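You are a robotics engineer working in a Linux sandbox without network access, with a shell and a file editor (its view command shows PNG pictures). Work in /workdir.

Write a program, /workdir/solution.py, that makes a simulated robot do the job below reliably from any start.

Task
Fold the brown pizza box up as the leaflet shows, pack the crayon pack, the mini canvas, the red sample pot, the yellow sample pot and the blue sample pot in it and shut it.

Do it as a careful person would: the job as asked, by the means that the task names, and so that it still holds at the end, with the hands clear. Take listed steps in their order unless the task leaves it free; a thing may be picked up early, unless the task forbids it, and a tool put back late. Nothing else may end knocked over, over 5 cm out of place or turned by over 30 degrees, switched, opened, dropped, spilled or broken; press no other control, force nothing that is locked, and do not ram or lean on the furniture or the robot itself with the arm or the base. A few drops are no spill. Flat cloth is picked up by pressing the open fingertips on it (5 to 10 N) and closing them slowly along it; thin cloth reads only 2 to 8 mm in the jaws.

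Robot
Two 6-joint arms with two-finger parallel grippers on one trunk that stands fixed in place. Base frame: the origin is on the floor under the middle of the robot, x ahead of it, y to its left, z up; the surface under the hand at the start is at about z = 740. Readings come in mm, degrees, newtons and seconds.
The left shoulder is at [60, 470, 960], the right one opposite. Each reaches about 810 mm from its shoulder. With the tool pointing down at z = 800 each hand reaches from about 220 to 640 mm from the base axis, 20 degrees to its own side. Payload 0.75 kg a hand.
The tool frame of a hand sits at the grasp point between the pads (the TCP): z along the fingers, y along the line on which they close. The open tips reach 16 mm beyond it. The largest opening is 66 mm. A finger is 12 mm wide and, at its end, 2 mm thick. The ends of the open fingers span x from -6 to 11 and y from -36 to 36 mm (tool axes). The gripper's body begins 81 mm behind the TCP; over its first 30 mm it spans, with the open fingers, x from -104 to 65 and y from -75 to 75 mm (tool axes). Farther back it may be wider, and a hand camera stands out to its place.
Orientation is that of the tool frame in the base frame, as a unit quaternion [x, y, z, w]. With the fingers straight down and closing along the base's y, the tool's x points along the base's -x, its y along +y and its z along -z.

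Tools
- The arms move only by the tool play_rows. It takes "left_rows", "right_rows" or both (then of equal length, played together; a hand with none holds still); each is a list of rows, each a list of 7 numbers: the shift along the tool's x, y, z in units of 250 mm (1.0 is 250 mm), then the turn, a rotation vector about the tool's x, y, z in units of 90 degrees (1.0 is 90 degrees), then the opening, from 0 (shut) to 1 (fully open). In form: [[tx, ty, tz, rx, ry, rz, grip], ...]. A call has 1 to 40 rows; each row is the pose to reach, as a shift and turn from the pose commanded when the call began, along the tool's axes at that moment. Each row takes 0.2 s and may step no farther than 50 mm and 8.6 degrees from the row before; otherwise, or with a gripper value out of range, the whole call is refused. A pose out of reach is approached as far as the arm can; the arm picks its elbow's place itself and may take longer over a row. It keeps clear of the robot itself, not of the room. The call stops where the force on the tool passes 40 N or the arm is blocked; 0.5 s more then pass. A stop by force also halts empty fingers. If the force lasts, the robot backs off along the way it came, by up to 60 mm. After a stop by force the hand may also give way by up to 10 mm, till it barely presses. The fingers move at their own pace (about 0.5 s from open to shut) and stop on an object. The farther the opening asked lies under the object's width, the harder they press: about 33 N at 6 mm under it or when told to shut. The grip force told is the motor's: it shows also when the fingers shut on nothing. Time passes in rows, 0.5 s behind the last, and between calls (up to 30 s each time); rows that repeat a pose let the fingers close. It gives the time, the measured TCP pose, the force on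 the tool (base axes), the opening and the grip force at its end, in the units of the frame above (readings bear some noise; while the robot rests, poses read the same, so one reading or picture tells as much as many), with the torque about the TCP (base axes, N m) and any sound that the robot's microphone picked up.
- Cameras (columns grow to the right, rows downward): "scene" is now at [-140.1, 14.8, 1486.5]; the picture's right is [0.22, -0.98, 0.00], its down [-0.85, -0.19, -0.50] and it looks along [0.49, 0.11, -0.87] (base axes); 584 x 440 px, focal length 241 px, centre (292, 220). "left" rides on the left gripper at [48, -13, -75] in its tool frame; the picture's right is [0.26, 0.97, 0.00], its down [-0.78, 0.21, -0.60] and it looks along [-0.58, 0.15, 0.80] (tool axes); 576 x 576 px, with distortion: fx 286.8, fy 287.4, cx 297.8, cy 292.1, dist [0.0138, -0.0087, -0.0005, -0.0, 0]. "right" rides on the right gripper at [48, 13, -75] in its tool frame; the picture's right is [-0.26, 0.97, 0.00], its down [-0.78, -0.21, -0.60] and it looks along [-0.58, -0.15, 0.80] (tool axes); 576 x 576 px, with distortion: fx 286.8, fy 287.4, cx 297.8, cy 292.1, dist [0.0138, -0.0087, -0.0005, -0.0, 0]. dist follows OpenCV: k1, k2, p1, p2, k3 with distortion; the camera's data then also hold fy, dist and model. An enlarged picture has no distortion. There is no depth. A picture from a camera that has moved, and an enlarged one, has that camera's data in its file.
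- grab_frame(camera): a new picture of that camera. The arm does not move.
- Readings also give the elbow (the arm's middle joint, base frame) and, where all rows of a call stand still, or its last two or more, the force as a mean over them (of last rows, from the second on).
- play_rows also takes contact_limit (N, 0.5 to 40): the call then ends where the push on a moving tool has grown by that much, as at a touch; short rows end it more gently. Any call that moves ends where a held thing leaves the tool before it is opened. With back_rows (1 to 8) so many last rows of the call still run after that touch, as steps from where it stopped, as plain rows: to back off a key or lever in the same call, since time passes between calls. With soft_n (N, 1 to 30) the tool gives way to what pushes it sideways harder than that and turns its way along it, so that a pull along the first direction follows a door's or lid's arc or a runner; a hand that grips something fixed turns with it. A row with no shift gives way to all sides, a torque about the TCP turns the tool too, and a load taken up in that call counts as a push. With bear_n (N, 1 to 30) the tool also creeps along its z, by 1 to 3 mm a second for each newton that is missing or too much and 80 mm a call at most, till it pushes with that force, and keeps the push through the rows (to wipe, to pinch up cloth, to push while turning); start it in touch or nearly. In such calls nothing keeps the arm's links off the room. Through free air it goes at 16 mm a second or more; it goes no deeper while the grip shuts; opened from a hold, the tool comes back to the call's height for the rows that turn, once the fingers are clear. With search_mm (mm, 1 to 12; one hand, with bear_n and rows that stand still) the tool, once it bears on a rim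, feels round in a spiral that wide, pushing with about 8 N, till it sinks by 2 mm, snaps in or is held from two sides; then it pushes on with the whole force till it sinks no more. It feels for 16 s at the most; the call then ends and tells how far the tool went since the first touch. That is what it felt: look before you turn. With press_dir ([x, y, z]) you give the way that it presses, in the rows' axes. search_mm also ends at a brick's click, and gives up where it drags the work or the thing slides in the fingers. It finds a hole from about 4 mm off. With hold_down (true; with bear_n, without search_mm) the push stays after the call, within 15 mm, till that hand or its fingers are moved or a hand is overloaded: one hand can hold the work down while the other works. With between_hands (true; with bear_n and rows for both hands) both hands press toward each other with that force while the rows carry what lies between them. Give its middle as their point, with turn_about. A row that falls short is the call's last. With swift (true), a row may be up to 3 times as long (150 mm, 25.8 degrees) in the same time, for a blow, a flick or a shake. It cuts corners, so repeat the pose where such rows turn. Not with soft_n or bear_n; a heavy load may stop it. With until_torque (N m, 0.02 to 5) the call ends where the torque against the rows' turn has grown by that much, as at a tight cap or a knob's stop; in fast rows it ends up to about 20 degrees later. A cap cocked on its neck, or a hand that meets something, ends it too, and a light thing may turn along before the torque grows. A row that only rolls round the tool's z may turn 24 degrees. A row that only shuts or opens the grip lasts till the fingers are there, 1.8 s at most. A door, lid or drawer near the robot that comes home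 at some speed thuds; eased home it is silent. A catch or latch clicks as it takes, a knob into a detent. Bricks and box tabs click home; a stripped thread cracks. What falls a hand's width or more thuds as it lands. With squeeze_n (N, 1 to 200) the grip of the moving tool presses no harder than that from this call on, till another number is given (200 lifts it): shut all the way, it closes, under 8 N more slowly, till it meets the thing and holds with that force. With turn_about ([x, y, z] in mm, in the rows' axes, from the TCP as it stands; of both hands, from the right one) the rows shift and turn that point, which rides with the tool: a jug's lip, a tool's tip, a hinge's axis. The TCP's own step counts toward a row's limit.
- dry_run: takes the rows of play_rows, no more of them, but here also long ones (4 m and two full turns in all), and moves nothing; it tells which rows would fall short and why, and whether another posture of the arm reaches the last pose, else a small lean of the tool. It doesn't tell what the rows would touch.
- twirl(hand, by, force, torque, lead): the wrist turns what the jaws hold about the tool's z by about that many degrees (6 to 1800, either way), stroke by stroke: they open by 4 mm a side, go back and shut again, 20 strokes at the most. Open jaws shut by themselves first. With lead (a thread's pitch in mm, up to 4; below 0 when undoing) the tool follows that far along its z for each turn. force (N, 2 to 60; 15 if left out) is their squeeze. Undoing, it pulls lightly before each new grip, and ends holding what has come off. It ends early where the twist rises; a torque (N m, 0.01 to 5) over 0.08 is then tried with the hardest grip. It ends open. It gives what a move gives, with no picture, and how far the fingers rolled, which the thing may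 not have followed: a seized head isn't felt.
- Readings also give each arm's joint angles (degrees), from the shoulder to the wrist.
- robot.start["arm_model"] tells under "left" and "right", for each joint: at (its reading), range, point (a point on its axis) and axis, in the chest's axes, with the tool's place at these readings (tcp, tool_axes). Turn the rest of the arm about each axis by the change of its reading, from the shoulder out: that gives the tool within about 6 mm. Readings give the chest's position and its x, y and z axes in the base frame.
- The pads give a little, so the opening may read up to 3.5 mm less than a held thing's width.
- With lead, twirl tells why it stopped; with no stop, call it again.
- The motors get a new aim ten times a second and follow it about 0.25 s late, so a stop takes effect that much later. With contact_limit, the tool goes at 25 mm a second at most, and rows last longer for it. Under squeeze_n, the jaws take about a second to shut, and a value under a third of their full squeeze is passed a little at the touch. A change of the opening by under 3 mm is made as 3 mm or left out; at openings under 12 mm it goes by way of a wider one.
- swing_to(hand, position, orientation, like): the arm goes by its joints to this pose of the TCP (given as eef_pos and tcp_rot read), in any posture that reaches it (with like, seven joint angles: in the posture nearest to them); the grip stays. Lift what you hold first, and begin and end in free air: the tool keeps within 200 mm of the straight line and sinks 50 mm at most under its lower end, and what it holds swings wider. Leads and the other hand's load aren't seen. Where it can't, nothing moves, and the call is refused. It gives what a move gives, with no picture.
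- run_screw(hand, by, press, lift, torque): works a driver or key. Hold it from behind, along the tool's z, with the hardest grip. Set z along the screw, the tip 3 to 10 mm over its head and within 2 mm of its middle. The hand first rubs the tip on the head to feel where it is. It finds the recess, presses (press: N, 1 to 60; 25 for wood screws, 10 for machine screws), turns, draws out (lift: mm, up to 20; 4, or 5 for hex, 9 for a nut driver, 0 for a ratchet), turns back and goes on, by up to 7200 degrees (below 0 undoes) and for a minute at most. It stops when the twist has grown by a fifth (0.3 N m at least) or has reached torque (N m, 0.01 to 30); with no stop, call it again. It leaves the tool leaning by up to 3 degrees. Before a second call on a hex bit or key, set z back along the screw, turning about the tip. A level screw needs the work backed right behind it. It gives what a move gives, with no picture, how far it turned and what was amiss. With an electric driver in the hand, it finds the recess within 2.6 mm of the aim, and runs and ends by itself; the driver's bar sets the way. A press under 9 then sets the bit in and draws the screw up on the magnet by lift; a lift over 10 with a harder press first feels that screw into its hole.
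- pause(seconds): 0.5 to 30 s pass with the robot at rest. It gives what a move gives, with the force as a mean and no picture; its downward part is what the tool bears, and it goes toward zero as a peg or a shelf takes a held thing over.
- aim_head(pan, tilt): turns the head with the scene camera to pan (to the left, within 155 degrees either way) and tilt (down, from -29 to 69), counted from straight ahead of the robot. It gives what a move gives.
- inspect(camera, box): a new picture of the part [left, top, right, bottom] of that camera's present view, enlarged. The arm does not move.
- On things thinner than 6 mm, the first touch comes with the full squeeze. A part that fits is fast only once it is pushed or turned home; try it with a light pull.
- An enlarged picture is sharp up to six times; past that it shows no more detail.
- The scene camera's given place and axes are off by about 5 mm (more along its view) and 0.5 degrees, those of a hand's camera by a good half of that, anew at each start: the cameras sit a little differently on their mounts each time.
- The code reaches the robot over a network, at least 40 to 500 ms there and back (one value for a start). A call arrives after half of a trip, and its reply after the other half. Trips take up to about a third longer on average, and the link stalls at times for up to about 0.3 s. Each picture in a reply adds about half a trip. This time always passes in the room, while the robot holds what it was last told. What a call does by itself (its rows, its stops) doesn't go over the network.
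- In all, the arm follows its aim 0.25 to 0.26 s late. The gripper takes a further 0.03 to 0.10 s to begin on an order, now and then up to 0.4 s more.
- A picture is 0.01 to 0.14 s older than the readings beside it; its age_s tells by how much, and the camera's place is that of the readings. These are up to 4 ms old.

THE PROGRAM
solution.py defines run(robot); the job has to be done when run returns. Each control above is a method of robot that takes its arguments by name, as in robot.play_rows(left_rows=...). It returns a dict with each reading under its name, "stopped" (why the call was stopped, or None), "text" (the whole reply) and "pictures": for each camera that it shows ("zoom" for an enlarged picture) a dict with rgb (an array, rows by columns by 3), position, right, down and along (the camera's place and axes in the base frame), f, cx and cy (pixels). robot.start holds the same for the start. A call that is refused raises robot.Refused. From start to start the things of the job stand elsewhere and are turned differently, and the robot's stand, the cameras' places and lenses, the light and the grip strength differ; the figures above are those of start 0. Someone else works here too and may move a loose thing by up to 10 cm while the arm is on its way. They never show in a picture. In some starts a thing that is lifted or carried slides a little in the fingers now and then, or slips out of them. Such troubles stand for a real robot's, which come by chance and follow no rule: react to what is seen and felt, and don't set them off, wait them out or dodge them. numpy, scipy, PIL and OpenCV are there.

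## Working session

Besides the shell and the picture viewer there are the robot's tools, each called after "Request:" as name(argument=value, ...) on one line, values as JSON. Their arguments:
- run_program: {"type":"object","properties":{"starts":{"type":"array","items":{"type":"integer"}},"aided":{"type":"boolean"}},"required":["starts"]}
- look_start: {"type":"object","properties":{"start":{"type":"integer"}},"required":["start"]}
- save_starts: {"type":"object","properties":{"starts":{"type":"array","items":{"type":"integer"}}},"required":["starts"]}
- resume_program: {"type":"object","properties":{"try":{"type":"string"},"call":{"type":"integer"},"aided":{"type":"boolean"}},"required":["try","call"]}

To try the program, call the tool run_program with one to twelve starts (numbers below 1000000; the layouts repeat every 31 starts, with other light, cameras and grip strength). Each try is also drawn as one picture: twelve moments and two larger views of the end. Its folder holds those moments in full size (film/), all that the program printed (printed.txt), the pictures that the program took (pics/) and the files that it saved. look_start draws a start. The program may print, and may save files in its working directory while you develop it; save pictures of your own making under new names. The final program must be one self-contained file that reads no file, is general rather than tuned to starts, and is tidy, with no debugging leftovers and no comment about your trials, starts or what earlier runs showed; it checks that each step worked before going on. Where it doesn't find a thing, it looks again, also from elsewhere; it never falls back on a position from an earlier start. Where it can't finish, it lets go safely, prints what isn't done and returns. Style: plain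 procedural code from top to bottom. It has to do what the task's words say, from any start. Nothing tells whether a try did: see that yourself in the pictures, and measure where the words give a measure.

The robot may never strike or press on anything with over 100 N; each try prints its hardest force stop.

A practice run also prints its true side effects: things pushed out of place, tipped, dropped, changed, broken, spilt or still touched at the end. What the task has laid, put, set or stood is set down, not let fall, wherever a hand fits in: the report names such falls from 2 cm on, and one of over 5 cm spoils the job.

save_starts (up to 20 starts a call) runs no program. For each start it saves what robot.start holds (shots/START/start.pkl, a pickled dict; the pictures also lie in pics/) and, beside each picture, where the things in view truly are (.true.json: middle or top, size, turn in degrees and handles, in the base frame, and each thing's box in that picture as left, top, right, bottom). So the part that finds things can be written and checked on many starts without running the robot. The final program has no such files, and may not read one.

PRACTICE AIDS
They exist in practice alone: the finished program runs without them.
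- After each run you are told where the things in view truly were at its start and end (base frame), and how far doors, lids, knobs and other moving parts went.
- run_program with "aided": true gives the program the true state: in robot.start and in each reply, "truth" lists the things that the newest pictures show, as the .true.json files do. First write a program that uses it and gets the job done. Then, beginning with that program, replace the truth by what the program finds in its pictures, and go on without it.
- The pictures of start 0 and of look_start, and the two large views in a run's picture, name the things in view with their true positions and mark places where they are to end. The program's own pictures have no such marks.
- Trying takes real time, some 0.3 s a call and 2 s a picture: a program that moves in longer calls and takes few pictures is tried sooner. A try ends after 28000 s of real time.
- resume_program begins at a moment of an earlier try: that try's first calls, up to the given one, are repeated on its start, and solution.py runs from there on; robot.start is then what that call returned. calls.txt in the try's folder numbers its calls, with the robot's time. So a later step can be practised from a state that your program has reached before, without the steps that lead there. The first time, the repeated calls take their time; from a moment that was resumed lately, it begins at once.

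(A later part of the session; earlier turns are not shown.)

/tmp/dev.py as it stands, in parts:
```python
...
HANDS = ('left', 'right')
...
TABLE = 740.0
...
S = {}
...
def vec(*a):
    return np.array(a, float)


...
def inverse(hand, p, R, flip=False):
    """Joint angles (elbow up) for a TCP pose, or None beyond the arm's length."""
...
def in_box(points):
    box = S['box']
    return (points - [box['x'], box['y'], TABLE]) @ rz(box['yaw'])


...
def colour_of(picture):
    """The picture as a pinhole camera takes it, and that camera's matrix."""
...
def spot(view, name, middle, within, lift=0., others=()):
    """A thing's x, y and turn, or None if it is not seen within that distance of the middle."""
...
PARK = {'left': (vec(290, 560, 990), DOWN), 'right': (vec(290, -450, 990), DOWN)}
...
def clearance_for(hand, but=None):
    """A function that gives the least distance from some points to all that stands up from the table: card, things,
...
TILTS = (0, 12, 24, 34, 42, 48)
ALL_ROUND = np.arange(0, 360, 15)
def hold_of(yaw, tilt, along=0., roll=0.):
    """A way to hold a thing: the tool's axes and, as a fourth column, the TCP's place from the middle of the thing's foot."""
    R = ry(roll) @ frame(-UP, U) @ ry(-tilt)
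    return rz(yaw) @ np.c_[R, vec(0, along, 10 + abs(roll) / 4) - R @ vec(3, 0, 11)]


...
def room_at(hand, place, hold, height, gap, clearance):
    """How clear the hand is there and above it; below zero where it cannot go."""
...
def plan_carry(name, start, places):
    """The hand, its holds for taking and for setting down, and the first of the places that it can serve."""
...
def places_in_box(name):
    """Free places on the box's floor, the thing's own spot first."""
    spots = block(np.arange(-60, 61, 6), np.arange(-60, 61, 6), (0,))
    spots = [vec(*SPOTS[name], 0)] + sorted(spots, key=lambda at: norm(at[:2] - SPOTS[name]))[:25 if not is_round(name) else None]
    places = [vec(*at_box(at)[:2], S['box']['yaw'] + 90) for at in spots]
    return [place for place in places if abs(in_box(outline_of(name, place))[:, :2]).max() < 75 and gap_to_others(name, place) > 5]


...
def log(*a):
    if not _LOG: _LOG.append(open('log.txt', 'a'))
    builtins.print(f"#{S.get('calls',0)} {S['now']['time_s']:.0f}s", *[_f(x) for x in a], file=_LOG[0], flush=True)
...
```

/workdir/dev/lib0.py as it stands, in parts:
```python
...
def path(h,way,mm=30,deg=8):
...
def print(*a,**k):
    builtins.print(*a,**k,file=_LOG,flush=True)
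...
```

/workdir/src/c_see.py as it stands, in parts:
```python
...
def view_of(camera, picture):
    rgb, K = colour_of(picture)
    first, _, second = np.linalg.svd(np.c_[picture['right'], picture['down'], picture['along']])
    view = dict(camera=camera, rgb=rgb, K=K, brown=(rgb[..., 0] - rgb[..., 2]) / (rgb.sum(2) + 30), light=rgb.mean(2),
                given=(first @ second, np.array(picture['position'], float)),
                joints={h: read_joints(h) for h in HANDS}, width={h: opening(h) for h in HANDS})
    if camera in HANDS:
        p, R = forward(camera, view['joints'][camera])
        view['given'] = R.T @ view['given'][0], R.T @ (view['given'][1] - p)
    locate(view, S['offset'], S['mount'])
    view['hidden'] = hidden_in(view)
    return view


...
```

View /workdir/runs/141_start257/film.png

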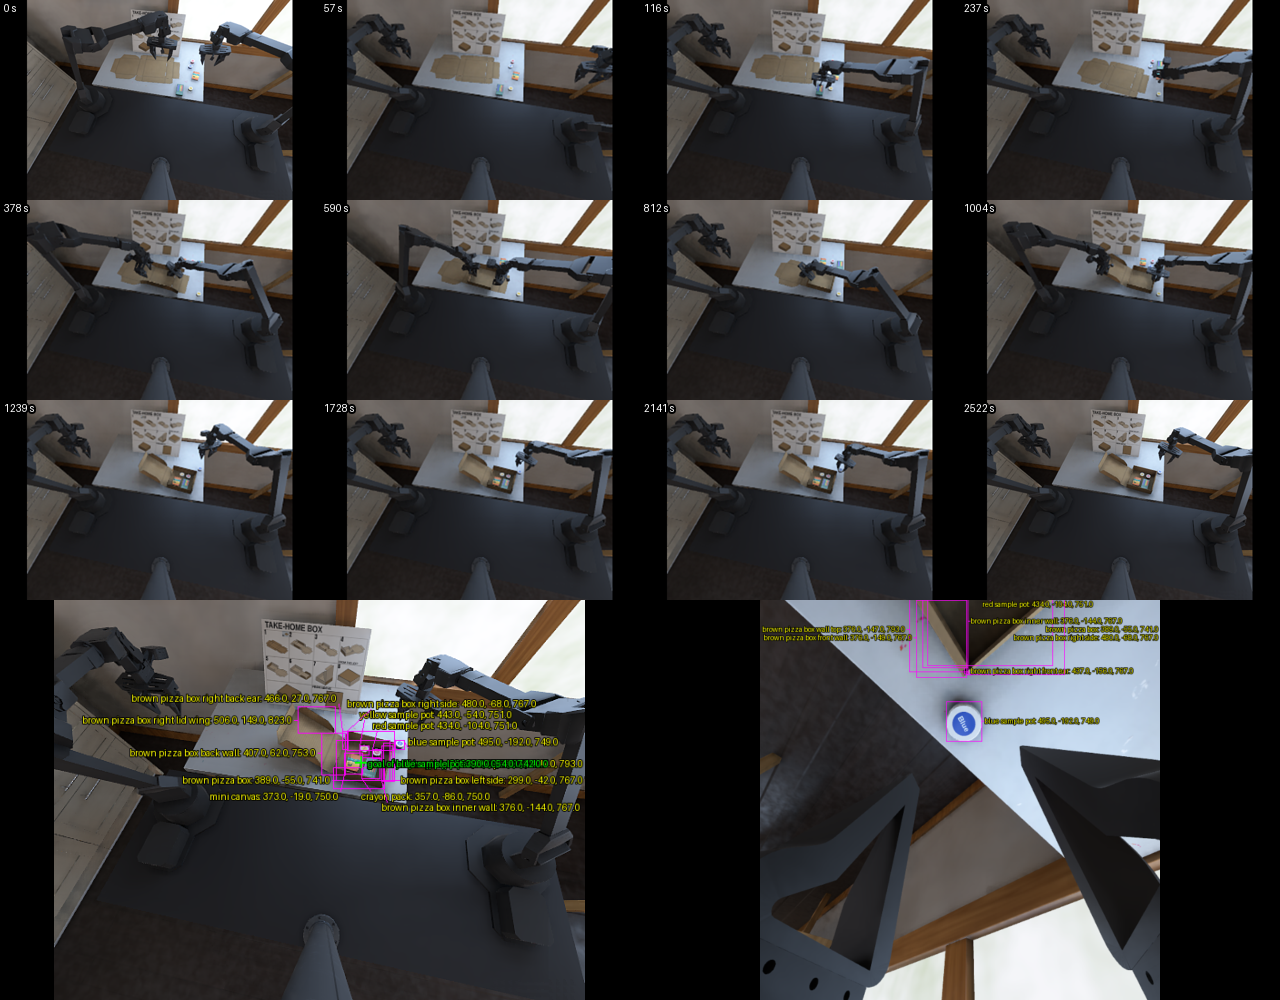

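View /workdir/runs/141_start262/film.png

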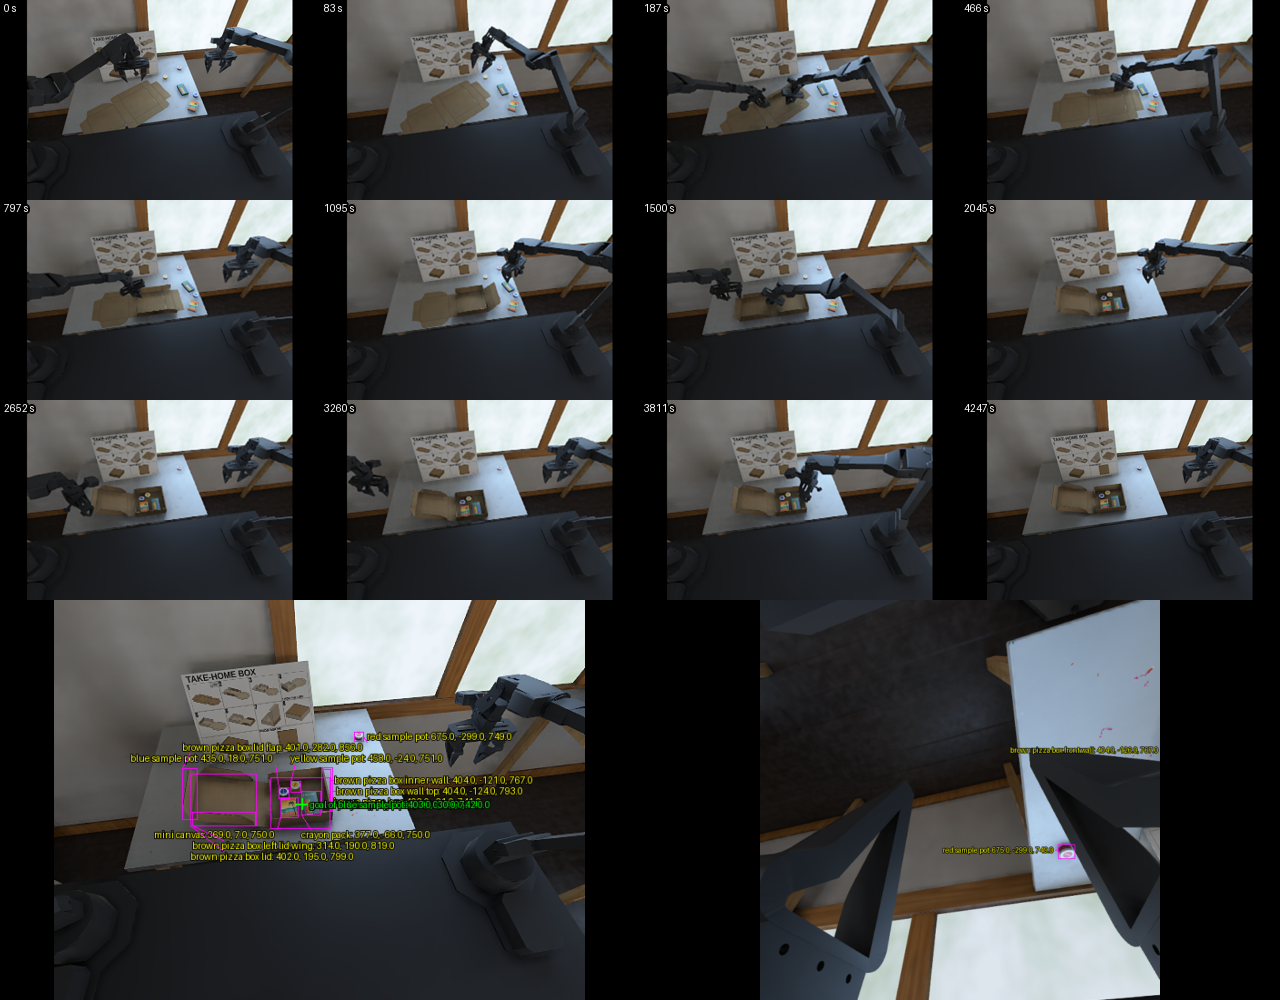

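```bash
cd /workdir; python3 - <<'E'
import json,glob,numpy as np,cv2
from PIL import Image
def load(f):
    d=json.load(open(f[:-4]+'.json')); return d
print(load('runs/141_start262/pics/004_zoom.png'))
fs=sorted(glob.glob('runs/141_start262/pics/*.png'),key=lambda f:int(f.split('/')[-1].split('_')[0]))
P=np.array([675,-299,759.])
tiles=[]
for f in fs[:110]:
    d=load(f)
    c=d.get('camera',d) if isinstance(d.get('camera'),dict) else d
    try:
        v=P-np.array(c['position']); z=v@np.array(c['along'])
    except Exception as e:
        print(f,e); break
    if z<=0: continue
    u=c['cx']+c['f']*(v@np.array(c['right']))/z; w=c['cy']+c['f']*(v@np.array(c['down']))/z
    im=cv2.imread(f)
    if 0<u<im.shape[1] and 0<w<im.shape[0]:
        r=int(60*c['f']/z)
        t=cv2.getRectSubPix(im,(2*r,2*r),(u,w)); t=cv2.resize(t,(200,200),interpolation=cv2.INTER_CUBIC)
        cv2.putText(t,f.split('/')[-1],(2,12),0,0.45,(0,0,255))
        tiles.append(t)
tiles=tiles[:24]
while len(tiles)%6: tiles.append(np.zeros((200,200,3),np.uint8))
cv2.imwrite('pics/t.png',np.vstack([np.hstack(tiles[i:i+6]) for i in range(0,len(tiles),6)]))
E
cat src/c_see.py | sed -n 1,110p
```

```text
{'position': [-132.4, -11.0, 1494.2], 'right': [-0.1463, -0.9892, 0.0], 'down': [-0.7986, 0.1181, -0.5901], 'along': [0.5838, -0.0863, -0.8073], 'f': 800.2, 'cx': 496.0, 'cy': 138.7, 'age_s': 0.056}


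# ---------------------------------------------------------------- the card

CARD = 1.6
NEAR, FAR = -1, 1
END = {NEAR: 'near', FAR: 'far'}


def mirrored(half):
    return half + [(-u, v) for u, v in half[::-1]]


def card_panels():
    """Each panel's parent, a point on its crease, the way it leads off and its outline, all in the flat blank."""
    panels = {
        'base': (None, None, None, mirrored([(91, -94.6), (91, 94.6)])),
        'front': ('base', (0, -94.6), (0, -1), mirrored([(90.5, -146.6), (90.5, -94.6)])),
        'top': ('front', (0, -146.6), (0, -1), mirrored([(89, -151.5), (89, -146.6)])),
        'inner': ('top', (0, -151.5), (0, -1),
                  mirrored([(32.5, -201), (34.5, -203), (65.5, -203), (67.5, -201), (85, -201), (88, -151.5)])),
        'back': ('base', (0, 94.6), (0, 1), mirrored([(90.5, 94.6), (90.5, 146.6)])),
        'lid': ('back', (0, 146.6), (0, 1), mirrored([(87.5, 146.6), (87.5, 328.8)])),
        'flap': ('lid', (0, 328.8), (0, 1), mirrored([(82.5, 328.8), (71.5, 373)]))}
    for s, end in END.items():
        def own(outline):
            return [(s * u, v) for u, v in outline][::s]
        panels[end + ' side'] = ('base', (91 * s, 0), (s, 0), own([(91, -92.2), (142.3, -92.2), (142.3, 92.2), (91, 92.2)]))
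        panels[end + ' front ear'] = (end + ' side', (0, -92.2), (0, -1),
                                      own([(92.5, -92.2), (92.5, -150.5), (131, -150.5), (141, -131), (141, -92.2)]))
        panels[end + ' back ear'] = (end + ' side', (0, 92.2), (0, 1),
                                     own([(92.5, 92.2), (141, 92.2), (141, 128.5), (131, 148), (92.5, 148)]))
        panels[end + ' wing'] = ('lid', (87.5 * s, 0), (s, 0),
                                 own([(87.5, 149), (96, 152), (105, 159), (114, 170), (123, 184), (131.5, 201),
                                      (131.5, 306.5), (87.5, 323.5)]))
    return panels


PANELS = card_panels()


def rim_points(outline, step=4.):
    """Points along an outline, and the outward direction at each."""
    points, outward = [], []
    corners = np.c_[outline, np.zeros(len(outline))]
    for a, b in zip(corners, np.roll(corners, -1, 0)):
        length = norm(b - a)
        if length > 7:
            for t in np.linspace(2.5, length - 2.5, int(length / step)):
                points.append(a + (b - a) * t / length)
                outward.append(np.cross(b - a, UP) / length)
    return np.array(points), np.array(outward)


RIMS = {name: rim_points(panel[3]) for name, panel in PANELS.items()}
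OWNER = np.concatenate([[name] * len(RIMS[name][0]) for name in PANELS])
BOUNDS = {name: ConvexHull(panel[3]).equations for name, panel in PANELS.items()}


def with_children(names):
    family = list(names)
    for name, panel in PANELS.items():
        if panel[0] in family:
            family.append(name)
    return family


def placements(box):
    """Axes and origin that take each panel from the flat blank to its place. The box is a dict of its
    x, y and yaw and of the angles of its creases."""
    placed = {'base': (rz(box['yaw']), vec(box['x'], box['y'], TABLE + CARD / 2))}
    for name, (parent, point, way, _) in list(PANELS.items())[1:]:
        R, t = placed[parent]
        if box.get(name):
            bend, point = turn(vec(way[1], -way[0], 0) * box[name]), vec(*point, 0)
            R, t = R @ bend, t + R @ (point - bend @ point)
        placed[name] = R, t
    return placed


def at_box(point):
    box = S['box']
    return rz(box['yaw']) @ vec(*point) + [box['x'], box['y'], TABLE]


def in_box(points):
    box = S['box']
    return (points - [box['x'], box['y'], TABLE]) @ rz(box['yaw'])


def card_shapes(box, names=PANELS):
    placed = placements(box)
    return [np.array(PANELS[n][3]) @ placed[n][0][:, :2].T + placed[n][1] for n in names]


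# ---------------------------------------------------------------- pictures

DECK = (175., 836.)


def block(xs, ys, zs):
    return np.array([(x, y, z) for x in xs for y in ys for z in zs], float)


BODY = [block((-24, 26), (-77, 77), (-72, -102)), block((20, 66), (-28, 28), (-68, -96)),
        block((-112, -20), (-28, 28), (-88, -142)), block((-38, 38), (-36, 36), (-100, -230))]
FINGER = np.r_[block((-4, 10), (0, 3), (16,)), block((-27, 32), (2, 26), (-46,)), block((-22, 24), (3, 29), (-75,))]


def hand_shapes(p, R, width):
```

View /workdir/pics/t.png

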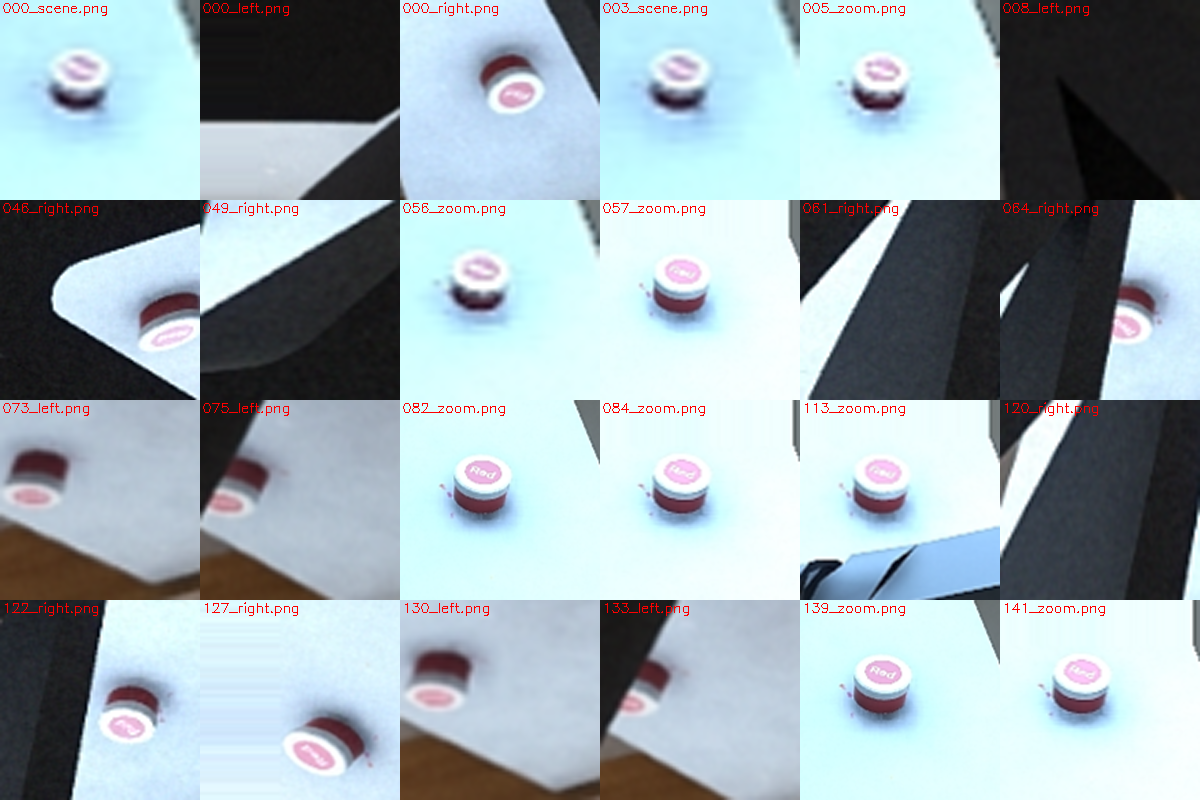

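View /workdir/runs/141_start257/pics/998_zoom.png

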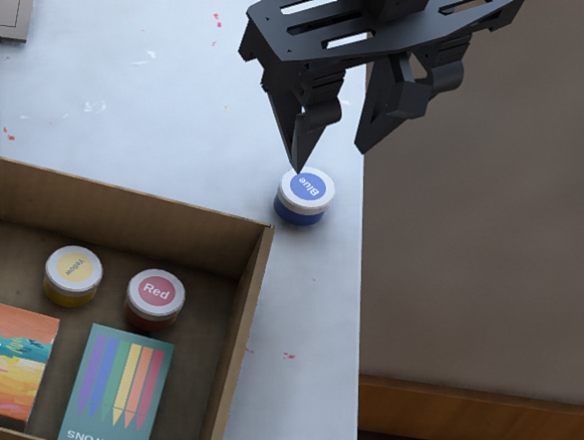

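```bash
cd /workdir; cat /tmp/far.py | head -40; sed -n 110,215p src/c_see.py; cat src/dbg.py; cat src/e_clear.py | sed -n 1,90p
```

```text
import sys, pickle, glob, time
sys.path.insert(0, '/tmp')
import dev
from dev import *
dev.log = lambda *a: None
f = sorted(glob.glob('/workdir/runs/121_start217/v*.pkl'))
import re
line = [l for l in open('/workdir/runs/121_start217/log.txt') if 'STEP pack' in l][0]
n = int(line[1:].split()[0])
f = [x for x in f if int(x.split('/v')[1][:4]) >= n][0]
d = pickle.load(open(f, 'rb')); S.update(d['S']); S['now'] = d['r']
print(S['box'], S['table'], S['leaflet'], S['offset'])
S['table'] = (S['table'][0], -400, S['table'][2]); S['leaflet'] = vec(620, 300, 0)
for h in HANDS: S['aim'][h] = inverse(h, *PARK[h])
for name in sys.argv[1:]:
  name = [n for n in THINGS if name in n][0]
  for yaw in ((0,) if is_round(name) else (0, 45, 90)):
    for dist in range(690, 811, 10):
        t = time.time()
        at = shoulder('right') + dist * rz(20) @ U
        S['things'] = {name: vec(at[0], at[1], 20 + yaw)}
        g = can_grip(name, S['things'][name])

        p = None if g else towing_path("right", name, 50 * is_round(name)); print(name, yaw, dist, g, p and (p[0][0] - S["things"][name], np.degrees(np.arccos(-p[0][1][2, 2])).round(), [inverse("right", *grasp_pose(*x)[:2]) for x in (p[0], p[-1])]), round(time.time() - t, 1))
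        if not g and not p: break
def hand_shapes(p, R, width):
    """Convex pieces that hold the two fingers and the gripper's body."""
    fingers = [(FINGER + [0, width / 2, 0]) * [1, s, 1] for s in (-1, 1)]
    return [piece @ R.T + p for piece in fingers + BODY]


def arm_shapes(hand, q, width):
    points, _, p, R = chain(hand, q)
    ball = np.r_[26 * block((-1, 1), (-1, 1), (-1, 1)), 45 * np.eye(3), -45 * np.eye(3)]
    return hand_shapes(p, R, width) + [np.r_[a + ball, b + ball] for a, b in ((points[0], points[2]), (points[2], points[3]))]


def colour_of(picture):
    """The picture as a pinhole camera takes it, and that camera's matrix."""
    K = np.array([[picture['f'], 0, picture['cx']], [0, picture.get('fy', picture['f']), picture['cy']], [0, 0, 1]])
    rgb = np.asarray(picture['rgb'], np.float32)
    if 'dist' in picture:
        maps = cv2.initUndistortRectifyMap(K, np.asarray(picture['dist'], float), None, K, rgb.shape[1::-1], cv2.CV_32FC1)
        rgb = cv2.remap(rgb, *maps, cv2.INTER_LINEAR, borderMode=cv2.BORDER_REPLICATE)
    return cv2.GaussianBlur(rgb, (0, 0), 0.8), K


def view_of(camera, picture):
    rgb, K = colour_of(picture)
    first, _, second = np.linalg.svd(np.c_[picture['right'], picture['down'], picture['along']])
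    view = dict(camera=camera, rgb=rgb, K=K, brown=(rgb[..., 0] - rgb[..., 2]) / (rgb.sum(2) + 30), light=rgb.mean(2),
                given=(first @ second, np.array(picture['position'], float)),
                joints={h: read_joints(h) for h in HANDS}, width={h: opening(h) for h in HANDS})
    if camera in HANDS:
        p, R = forward(camera, view['joints'][camera])
        view['given'] = R.T @ view['given'][0], R.T @ (view['given'][1] - p)
    locate(view, S['offset'], S['mount'])
    view['hidden'] = hidden_in(view)
    return view


def locate(view, offset, mount):
    """Put the view's camera where the calibration has it."""
    camera = view['camera']
    R, t = view['given']
    R, t = R @ turn(mount[camera][:3]), t + mount[camera][3:]
    if camera in HANDS:
        p, Q = forward(camera, view['joints'][camera] + offset[camera])
        R, t = Q @ R, p + Q @ t
    view['R'], view['t'] = R, t


def project(view, points):
    local = (points - view['t']) @ view['R']
    return (local / np.maximum(local[..., 2:], 1e-3)) @ view['K'][:2].T


def rays_through(view, pixels):
    return np.c_[pixels, np.ones(len(pixels))] @ np.linalg.inv(view['K']).T @ view['R'].T


def paint(view, shapes, solid=False, shrink=1):
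    """Mask of flat outlines, or of the hulls of point sets."""
    rows, columns = view['light'].shape
    mask = np.zeros((rows // shrink, columns // shrink), np.uint8)
    for shape in shapes:
        depth = (shape - view['t']) @ view['R'][:, 2] - 8
        if depth.min() < 0:
            count = len(shape)
            pairs = [(i, j) for i in range(count) for j in range(count)] if solid else [(i, (i + 1) % count) for i in range(count)]
            kept = []
            for i, j in pairs:
                if depth[i] >= 0:
                    kept.append(shape[i])
                if depth[i] * depth[j] < 0:
                    kept.append(shape[i] + (shape[j] - shape[i]) * depth[i] / (depth[i] - depth[j]))
            if not kept:
                continue
            shape = np.array(kept)
        outline = np.round(((project(view, shape) + 0.5) / shrink - 0.5) * 8).astype(np.int32)
        cv2.fillPoly(mask, [cv2.convexHull(outline) if solid else outline], 1, shift=3)
    return mask


def hidden_in(view):
    """Where the robot's own parts may hide the table."""
    shapes = [block((-100, DECK[0]), (-700, 700), (DECK[1], DECK[1] - 30))]
    for h in HANDS:
        pieces = arm_shapes(h, view['joints'][h] + S['offset'][h], view['width'][h])
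        shapes += pieces[:2] if h == view['camera'] else pieces
    size = 17 if view['camera'] in HANDS else int(view['K'][0, 0] / 130) * 2 + 3
    return cv2.dilate(paint(view, shapes, True), np.ones((size, size), np.uint8))


def sample(image, pixels, outside=None):
    x, y = pixels[..., 0].astype(np.float32), pixels[..., 1].astype(np.float32)
    if outside is None:
        return cv2.remap(image, x, y, cv2.INTER_LINEAR, borderMode=cv2.BORDER_REPLICATE)
    return cv2.remap(image, x, y, cv2.INTER_NEAREST, borderMode=cv2.BORDER_CONSTANT, borderValue=outside)


def rim_in_place(box):
    """The rim points of all panels, with the outward direction and the panel's normal at each."""
    placed = placements(box)
    points = np.concatenate([RIMS[n][0] @ R.T + t for n, (R, t) in placed.items()])
    outward = np.concatenate([RIMS[n][1] @ R.T for n, (R, t) in placed.items()])
    normal = np.concatenate([np.tile(R[:, 2], (len(RIMS[n][0]), 1)) for n, (R, t) in placed.items()])
    return points + 0.3 * outward, outward, normal


def first_hit(view, box, pixels):


import pickle, builtins, time, inspect
np.set_printoptions(precision=1, suppress=True, linewidth=250)
_LOG = []
def _f(x):
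    if isinstance(x, dict): return '{' + ' '.join(f'{k}={_f(v)}' for k, v in x.items()) + '}'
    if isinstance(x, (tuple, list)): return '(' + ' '.join(str(_f(v)) for v in x) + ')'
    if isinstance(x, float): return round(float(x), 2 if abs(x) < 2 else 1)
    if isinstance(x, np.ndarray): return '[' + ' '.join(f'{v:.1f}' for v in x.ravel()) + ']'
    return x
def log(*a):
    if not _LOG: _LOG.append(open('log.txt', 'a'))
    builtins.print(f"#{S.get('calls',0)} {S['now']['time_s']:.0f}s", *[_f(x) for x in a], file=_LOG[0], flush=True)
TRUE = {'front': 'front wall', 'top': 'wall top', 'inner': 'inner wall', 'back': 'back wall', 'lid': 'lid', 'flap': 'lid flap'}
for _e, _t in (('near', 'left'), ('far', 'right')):
    TRUE.update({_e + ' side': _t + ' side', _e + ' front ear': _t + ' front ear', _e + ' back ear': _t + ' back ear', _e + ' wing': _t + ' lid wing'})
def hook(name, r):
    S['calls'] = S.get('calls', 0) + 1
    if r.get('truth'):
        S['truth'] = {t['name'].replace('brown pizza box', 'box'): t for t in r['truth']}
        S.setdefault('all', {}).update(S['truth'])
    if r.get('truth') and name:
        T = S['all']; last = S.setdefault('last', {}); now = {n: T['box ' + t]['now'] for n, t in TRUE.items() if 'box ' + t in T}
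        if 'box' in T: now.update(x=T['box']['centre'][0], y=T['box']['centre'][1], yaw=T['box']['yaw'], tilt=T['box'].get('tilt', 0), z=T['box']['centre'][2])
        ch = {k: v for k, v in now.items() if abs(v - last.get(k, v)) > (2 if k in TRUE else 0.9)}
        last.update({k: v for k, v in now.items() if k in ch or k not in last})
        fr = [f for f in inspect.stack(0)[2:8] if f.function not in ('play', 'move', 'call', 'settle', 'grab', 'enlarge')]
        if ch or name == 'play_rows':
            builtins.print(f"#{S['calls']} {name[:4]} {fr[0].function if fr else ''}", _f(ch), file=open('trace.txt', 'a'))
    if r.get('stopped'): log('  STOP', r['stopped'][:110])
    for l in r.get('text', '').split('\n'):
        if any(w in l for w in ('sound', 'heard', 'out of reach', 'click', 'thud', 'kept', 'short')): log('  >>', l[:200])
    for c, pic in (r.get('pictures') or {}).items():
        if name:
            pic = dict(pic, rgb=cv2.imencode('.jpg', np.asarray(pic['rgb'], np.uint8), [1, 96])[1])
            pickle.dump(dict(pic=pic, r={k: v for k, v in S['now'].items() if k not in ('pictures', 'truth')}, truth=S.get('truth'), all=S.get('all'),
                             S={k: v for k, v in S.items() if k not in ('robot', 'now', 'whole', 'truth', 'all')}), open(f"v{S['calls']:04d}_{c}.pkl", 'wb'))
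def st(h, tag=''):
    p, R = pose(h); a, A = aim(h); r = S['now']
    log(' ', tag, h[0], 'err', p - a, 'tipz', p[2] + 16 * R[2, 2] - TABLE, 'F', np.array(r[h + '_ft_force']), 'g', r[h + '_grip_width'])
def note(before, box, loose, share, stray):
    T = S.get('all', {}); b = T.get('box'); true = lambda n: T.get('box ' + TRUE[n], {}).get('now')
    log('  see', vec(box['x'], box['y'], box['yaw']), 'share', share, 'stray' * bool(stray), b and vec(box['x'] - b['centre'][0], box['y'] - b['centre'][1], box['yaw'] - b['yaw']),
        {n: (float(box.get(n, 0)), true(n)) for n in TRUE if n in loose or true(n) is not None and abs(true(n) - box.get(n, 0)) > 5})

_play = play
def play(tracks, *a, **k):
    try: _play(tracks, *a, **k)
    finally:
        Q = rz(S.get('box', {}).get('yaw', 0))
        builtins.print('      ', *[f"{h[0]} tip {_f(in_box(pose(h)[0] + 16 * pose(h)[1][:, 2])) if 'box' in S else ''} err {_f((pose(h)[0] + 16 * pose(h)[1][:, 2] - aim(h)[0] - 16 * aim(h)[1][:, 2]) @ Q)} F {_f(np.array(S['now'][h + '_ft_force']) @ Q)} g {opening(h)}" for h in tracks], *[f"pin {norm(S['now'][h + '_ft_force']):.0f}" for h in S['pinned'] if h not in tracks], file=open('trace.txt', 'a'))
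def restore(robot, folder, number):
    import glob
    begin(robot)
    d = pickle.load(open(glob.glob(f'/workdir/runs/{folder}/v{number:04d}_*.pkl')[0], 'rb')); S.update(d['S']); S['all'] = d.get('all') or {}
    S['whole'] = grab('scene')


# ---------------------------------------------------------------- keeping clear

PARK = {'left': (vec(290, 560, 990), DOWN), 'right': (vec(290, -450, 990), DOWN)}


def skin(piece, step):
    """Points all over the surface of a convex piece."""
    points = []
    for a, b, c in piece[ConvexHull(piece, qhull_options='QJ').simplices]:
        n = int(2 * max(norm(b - a), norm(c - a), norm(c - b)) / step) + 1
        points += [a + (b - a) * i / n + (c - a) * j / n for i in range(n + 1) for j in range(n + 1 - i)]
    points = np.array(points)
    return np.r_[piece, points[np.unique(np.round(points / step), axis=0, return_index=True)[1]]]


def solid_of(name):
    width, length, height = THINGS[name]['size']
    if is_round(name):
        return np.array([rz(a) @ vec(width / 2, 0, z) for a in range(0, 360, 20) for z in (0, height)])
    return block((-width / 2, width / 2), (-length / 2, length / 2), (0, height))


BODY_SKIN = np.concatenate([skin(piece, 20) for piece in BODY])
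FINGER_SKIN = skin(FINGER, 7)
THING_SKIN = {name: skin(solid_of(name), 5) for name in THINGS}
PANEL_SKIN = {name: np.r_[RIMS[name][0], skin(np.c_[panel[3], np.zeros(len(panel[3]))], 12)] for name, panel in PANELS.items()}


def hand_points(p, R, width):
    finger = FINGER_SKIN + [0, width / 2, 0]
    return np.r_[finger, finger * [1, -1, 1], BODY_SKIN] @ R.T + p


def arm_points(hand, q, width):
    points, _, p, R = chain(hand, q)
    forearm = np.linspace(points[2], points[3], 9)[:, None] + 42 * np.r_[np.eye(3), -np.eye(3)]
    return np.r_[hand_points(p, R, width), forearm.reshape(-1, 3)]


def thing_points(name, place):
    return THING_SKIN[name] @ rz(place[2]).T + [place[0], place[1], TABLE]


def off_arm(points, links):
    """How far points lie outside an arm's forearm and gripper body."""
    (_, _, elbow, wrist, *_), _, p, R = links
    along, local = unit(wrist - elbow), (points - p) @ R
    gaps = [norm(points - elbow - np.clip((points - elbow) @ along, 0, FOREARM)[:, None] * along, axis=1) - 42]
    for piece in BODY:
        beyond = np.maximum(piece.min(0) - local, local - piece.max(0))
        gaps.append(norm(np.maximum(beyond, 0), axis=1) + np.minimum(beyond.max(1), 0))
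    return np.min(gaps, 0)


def off_leaflet(points):
    if S['leaflet'] is None:
        return np.full(len(points), 99.)
    depth, width, height = LEAFLET['size']
    x, y, z = ((points - [*S['leaflet'][:2], TABLE]) @ rz(S['leaflet'][2])).T
    return np.max([(LEAFLET['lean'] * z - x) / np.hypot(1, LEAFLET['lean']), abs(y) - width / 2, z - height, x - depth], 0)


def off_deck(points):
    """How far points lie from the robot's deck, which is given a wider berth each time that an arm has balked at it."""
    return np.maximum(points[:, 0] - DECK[0], points[:, 2] - DECK[1]) - S['shy']


def off_fixtures(points, enough=40.):
    return min(off_leaflet(points).min(), off_deck(points).min(), enough)


def clearance_for(hand, but=None):
    """A function that gives the least distance from some points to all that stands up from the table: card, things,
    leaflet, deck and the other arm, which parks while a thing is handled."""
    other = HANDS[hand == 'left']
    q = inverse(other, *PARK[other]) if but else S['aim'][other]
    links, loose = chain(other, q), [arm_points(other, q, S['grip'][other])]
    loose += [thing_points(name, place) for name, place in S['things'].items() if name != but]
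    if 'box' in S:
        loose += [PANEL_SKIN[name] @ R.T + t for name, (R, t) in placements(S['box']).items()]
    loose = np.concatenate(loose)
    tree = cKDTree(loose[loose[:, 2] > TABLE + 5])

    def clearance(points, enough=40.):
        gaps = tree.query(points, distance_upper_bound=enough + 20)[0]
        near = points[np.isfinite(gaps)]
        return min(gaps.min(), off_arm(near, links).min(initial=99) - 7, off_fixtures(points, enough))
    return clearance
```

```bash
cd /workdir; python3 - <<'E'
import json,glob,numpy as np,cv2
fs=sorted(glob.glob('runs/141_start257/pics/*.png'),key=lambda f:int(f.split('/')[-1].split('_')[0]))
calls={int(l.split()[0]):float(l.split()[1]) for l in open('runs/141_start257/calls.txt') if l.split()[0].isdigit()}
sel=[f for f in fs if 1010<calls.get(int(f.split('/')[-1].split('_')[0]),0)<1260]
print([f.split('/')[-1] for f in sel])
sel=[f for f in sel if 'right' in f or 'zoom' in f]
sel=[f for i,f in enumerate(sel) if 'right' in f or i+1<len(sel) and 'right' in sel[i+1]][:24]
tiles=[]
for f in sel:
    t=cv2.resize(cv2.imread(f),(300,260)); cv2.putText(t,f.split('/')[-1],(2,12),0,0.45,(0,0,255)); tiles.append(t)
while len(tiles)%6: tiles.append(np.zeros((260,300,3),np.uint8))
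cv2.imwrite('pics/t.png',np.vstack([np.hstack(tiles[i:i+6]) for i in range(0,len(tiles),6)]))
E
```

```text
['457_zoom.png', '458_left.png', '459_zoom.png', '460_zoom.png', '468_zoom.png', '469_left.png', '479_zoom.png', '480_left.png', '481_zoom.png', '486_zoom.png', '490_zoom.png', '500_zoom.png', '509_zoom.png', '510_zoom.png', '511_zoom.png', '512_zoom.png', '515_right.png', '529_right.png', '530_zoom.png', '531_zoom.png', '532_zoom.png', '535_right.png', '549_right.png', '550_zoom.png', '551_zoom.png', '552_zoom.png']
```

View /workdir/pics/t.png

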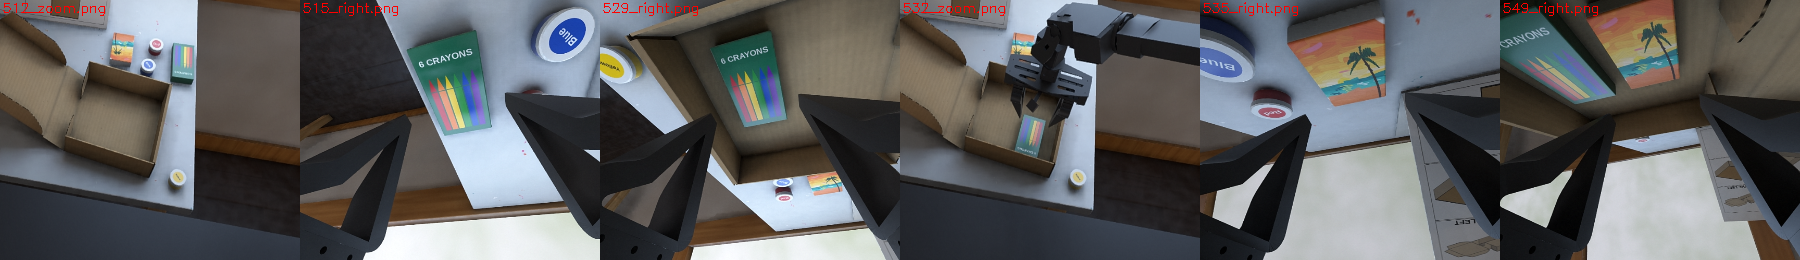

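```bash
cd /workdir; cat build.sh; ./build.sh; cp solution.py /tmp/dev.py; cp old/final_141.py solution.py; cat > /tmp/p257.py <<'E'
import sys, pickle, glob, time
sys.path.insert(0, '/tmp')
import dev
from dev import *
dev.log = lambda *a: None
f = sorted(glob.glob('/workdir/runs/121_start217/v*.pkl'))
line = [l for l in open('/workdir/runs/121_start217/log.txt') if 'STEP pack' in l][0]
n = int(line[1:].split()[0])
f = [x for x in f if int(x.split('/v')[1][:4]) >= n][0]
d = pickle.load(open(f, 'rb')); S.update(d['S']); S['now'] = d['r']
print(S['box'], S['table'], S['leaflet'])
S['box'].update(x=389., y=-55., yaw=-8.)
S['table'] = (230, -235, 600); S['leaflet'] = vec(620, 130, -8)
for h in HANDS: S['aim'][h] = inverse(h, *PARK[h])
S['things'] = {'crayon pack': vec(357,-86,82), 'mini canvas': vec(373,-19,82), 'red sample pot': vec(434,-104,0), 'yellow sample pot': vec(443,-54,0), 'blue sample pot': vec(495,-192,0)}
for n_, p in S['things'].items(): print(n_, in_box(vec(*p[:2], TABLE)))
name = 'blue sample pot'
pl = places_in_box(name); print(len(pl), [in_box(vec(*p[:2], TABLE))[:2] for p in pl])
t = time.time(); plan = plan_carry(name, S['things'][name], lambda h: pl); print(plan and in_box(vec(*plan[3][:2], TABLE)), time.time() - t)
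cl = clearance_for('right', name)
for p in pl: print(in_box(vec(*p[:2], TABLE))[:2], [round(max(room_at('right', p, hold_of(y, t), 0, 42, cl) for y in ALL_ROUND), 1) for t in TILTS])
name = 'mini canvas'
t = time.time(); plan = plan_carry(name, S['things'][name], lambda h: places_in_box(name)); print(plan and in_box(vec(*plan[3][:2], TABLE)), time.time() - t)
E
python3 /tmp/p257.py &
cat > /tmp/p262.py <<'E'
import sys, json, glob
sys.path.insert(0, '/tmp')
import dev
from dev import *
dev.log = lambda *a: print('   ', *a)
def view_from(f):
    d = json.load(open(f[:-4] + '.json')); d['rgb'] = cv2.imread(f)[..., ::-1]
    rgb, K = colour_of(d)
    return dict(camera=f.split('/')[-1], rgb=rgb, K=K, R=np.c_[d['right'], d['down'], d['along']], t=np.array(d['position']), hidden=np.zeros(rgb.shape[:2], np.uint8))
if __name__ == '__main__':
  for n in '057_zoom 082_zoom 084_zoom 139_zoom 000_right 122_right 127_right 130_left'.split():
    v = view_from(f'/workdir/runs/141_start262/pics/{n}.png')
    spot(v, 'red sample pot', (675, -299), 60); spot(v, 'red sample pot', (675, -299), 230)
E
python3 /tmp/p262.py; wait
```

```text
#!/bin/bash
# build.sh [main] : development build with logging
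cd /workdir; ./mk.sh src/a_base.py src/b_move.py src/c_see.py src/d_things.py src/e_clear.py src/f_look.py src/g_fold.py src/h_carry.py src/i_plan.py src/j_main.py src/dbg.py "$@"
    spot 057_zoom.png red sample pot 0.7420157194137573 [ 701. -295.] 0.0
    spot 057_zoom.png red sample pot 0.7420157194137573 [ 701. -295.] 0.0
    spot 082_zoom.png red sample pot 0.7442317605018616 [ 700.4 -295. ] 0.0
    spot 082_zoom.png red sample pot 0.7442317605018616 [ 700.4 -295. ] 0.0
    spot 084_zoom.png red sample pot 0.7380639910697937 [ 701. -295.] 0.0
    spot 084_zoom.png red sample pot 0.7380639910697937 [ 701. -295.] 0.0
    spot 139_zoom.png red sample pot 0.7444372773170471 [ 700.4 -295. ] 0.0
    spot 139_zoom.png red sample pot 0.7444372773170471 [ 700.4 -295. ] 0.0
    spot 000_right.png red sample pot 0.8741547465324402 [ 672.4 -289.9] 0.0
    spot 000_right.png red sample pot 0.8741547465324402 [ 672.4 -289.9] 0.0
    spot 122_right.png red sample pot 0.8094251751899719 [ 693.6 -278.4] 0.0
    spot 122_right.png red sample pot 0.8094251751899719 [ 693.6 -278.4] 0.0
    spot 127_right.png red sample pot 0.8209125399589539 [ 717. -285.] 0.0
    spot 127_right.png red sample pot 0.8209125399589539 [ 717. -285.] 0.0
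    spot 130_left.png red sample pot 0.8491249680519104 [ 650.4 -326.4] 0.0
    spot 130_left.png red sample pot 0.8491249680519104 [ 650.4 -326.4] 0.0
{'x': np.float64(390.69987636704184), 'y': np.float64(-49.658467715601745), 'yaw': np.float64(-4.290612055462581), 'far side': np.float64(90.78301081022467), 'near side': np.float64(86.99132397076565), 'far back ear': np.float64(90.79549672239935), 'near back ear': np.float64(85.771688224842), 'far front ear': np.float64(86.94967195476708), 'near front ear': np.float64(87.11064771116482), 'front': np.float64(90.51545515403922), 'top': np.float64(93.57905653336073), 'inner': np.float64(93.55938095495905), 'far wing': np.float64(97.19544540072215), 'near wing': np.float64(99.00954605731116), 'flap': np.float64(61.917766973779976), 'back': np.float64(27.06292533666185), 'lid': np.float64(0.0)} (np.float64(230.0), np.float64(-231.65405842179217), np.float64(638.3459415782079)) [597.8 225.9  -3. ]
crayon pack [-27.4 -35.2   0. ]
mini canvas [-20.9  33.4   0. ]
red sample pot [ 51.4 -42.3   0. ]
yellow sample pot [53.3  8.5  0. ]
blue sample pot [ 124.  -120.9    0. ]
6 [array([42., 48.]), array([42., 54.]), array([48., 48.]), array([48., 54.]), array([54., 48.]), array([54., 54.])]
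None 4.272210597991943
[42. 48.] [np.float64(1.2), np.float64(2.1), np.float64(1.9), np.float64(1.9), np.float64(1.6), np.float64(1.1)]
[42. 54.] [-1.0, np.float64(2.1), np.float64(2.5), np.float64(2.8), np.float64(2.1), np.float64(1.8)]
[48. 48.] [-1.0, np.float64(1.8), np.float64(2.0), np.float64(1.4), np.float64(1.8), np.float64(1.4)]
[48. 54.] [-1.0, np.float64(1.9), np.float64(1.7), np.float64(1.5), np.float64(1.5), np.float64(1.8)]
[54. 48.] [-1.0, np.float64(2.4), np.float64(2.0), np.float64(1.7), np.float64(1.9), np.float64(1.5)]
[54. 54.] [-1.0, np.float64(2.7), np.float64(2.4), np.float64(1.8), np.float64(2.0), np.float64(1.4)]
[-34.  38.   0.] 0.13536524772644043
```

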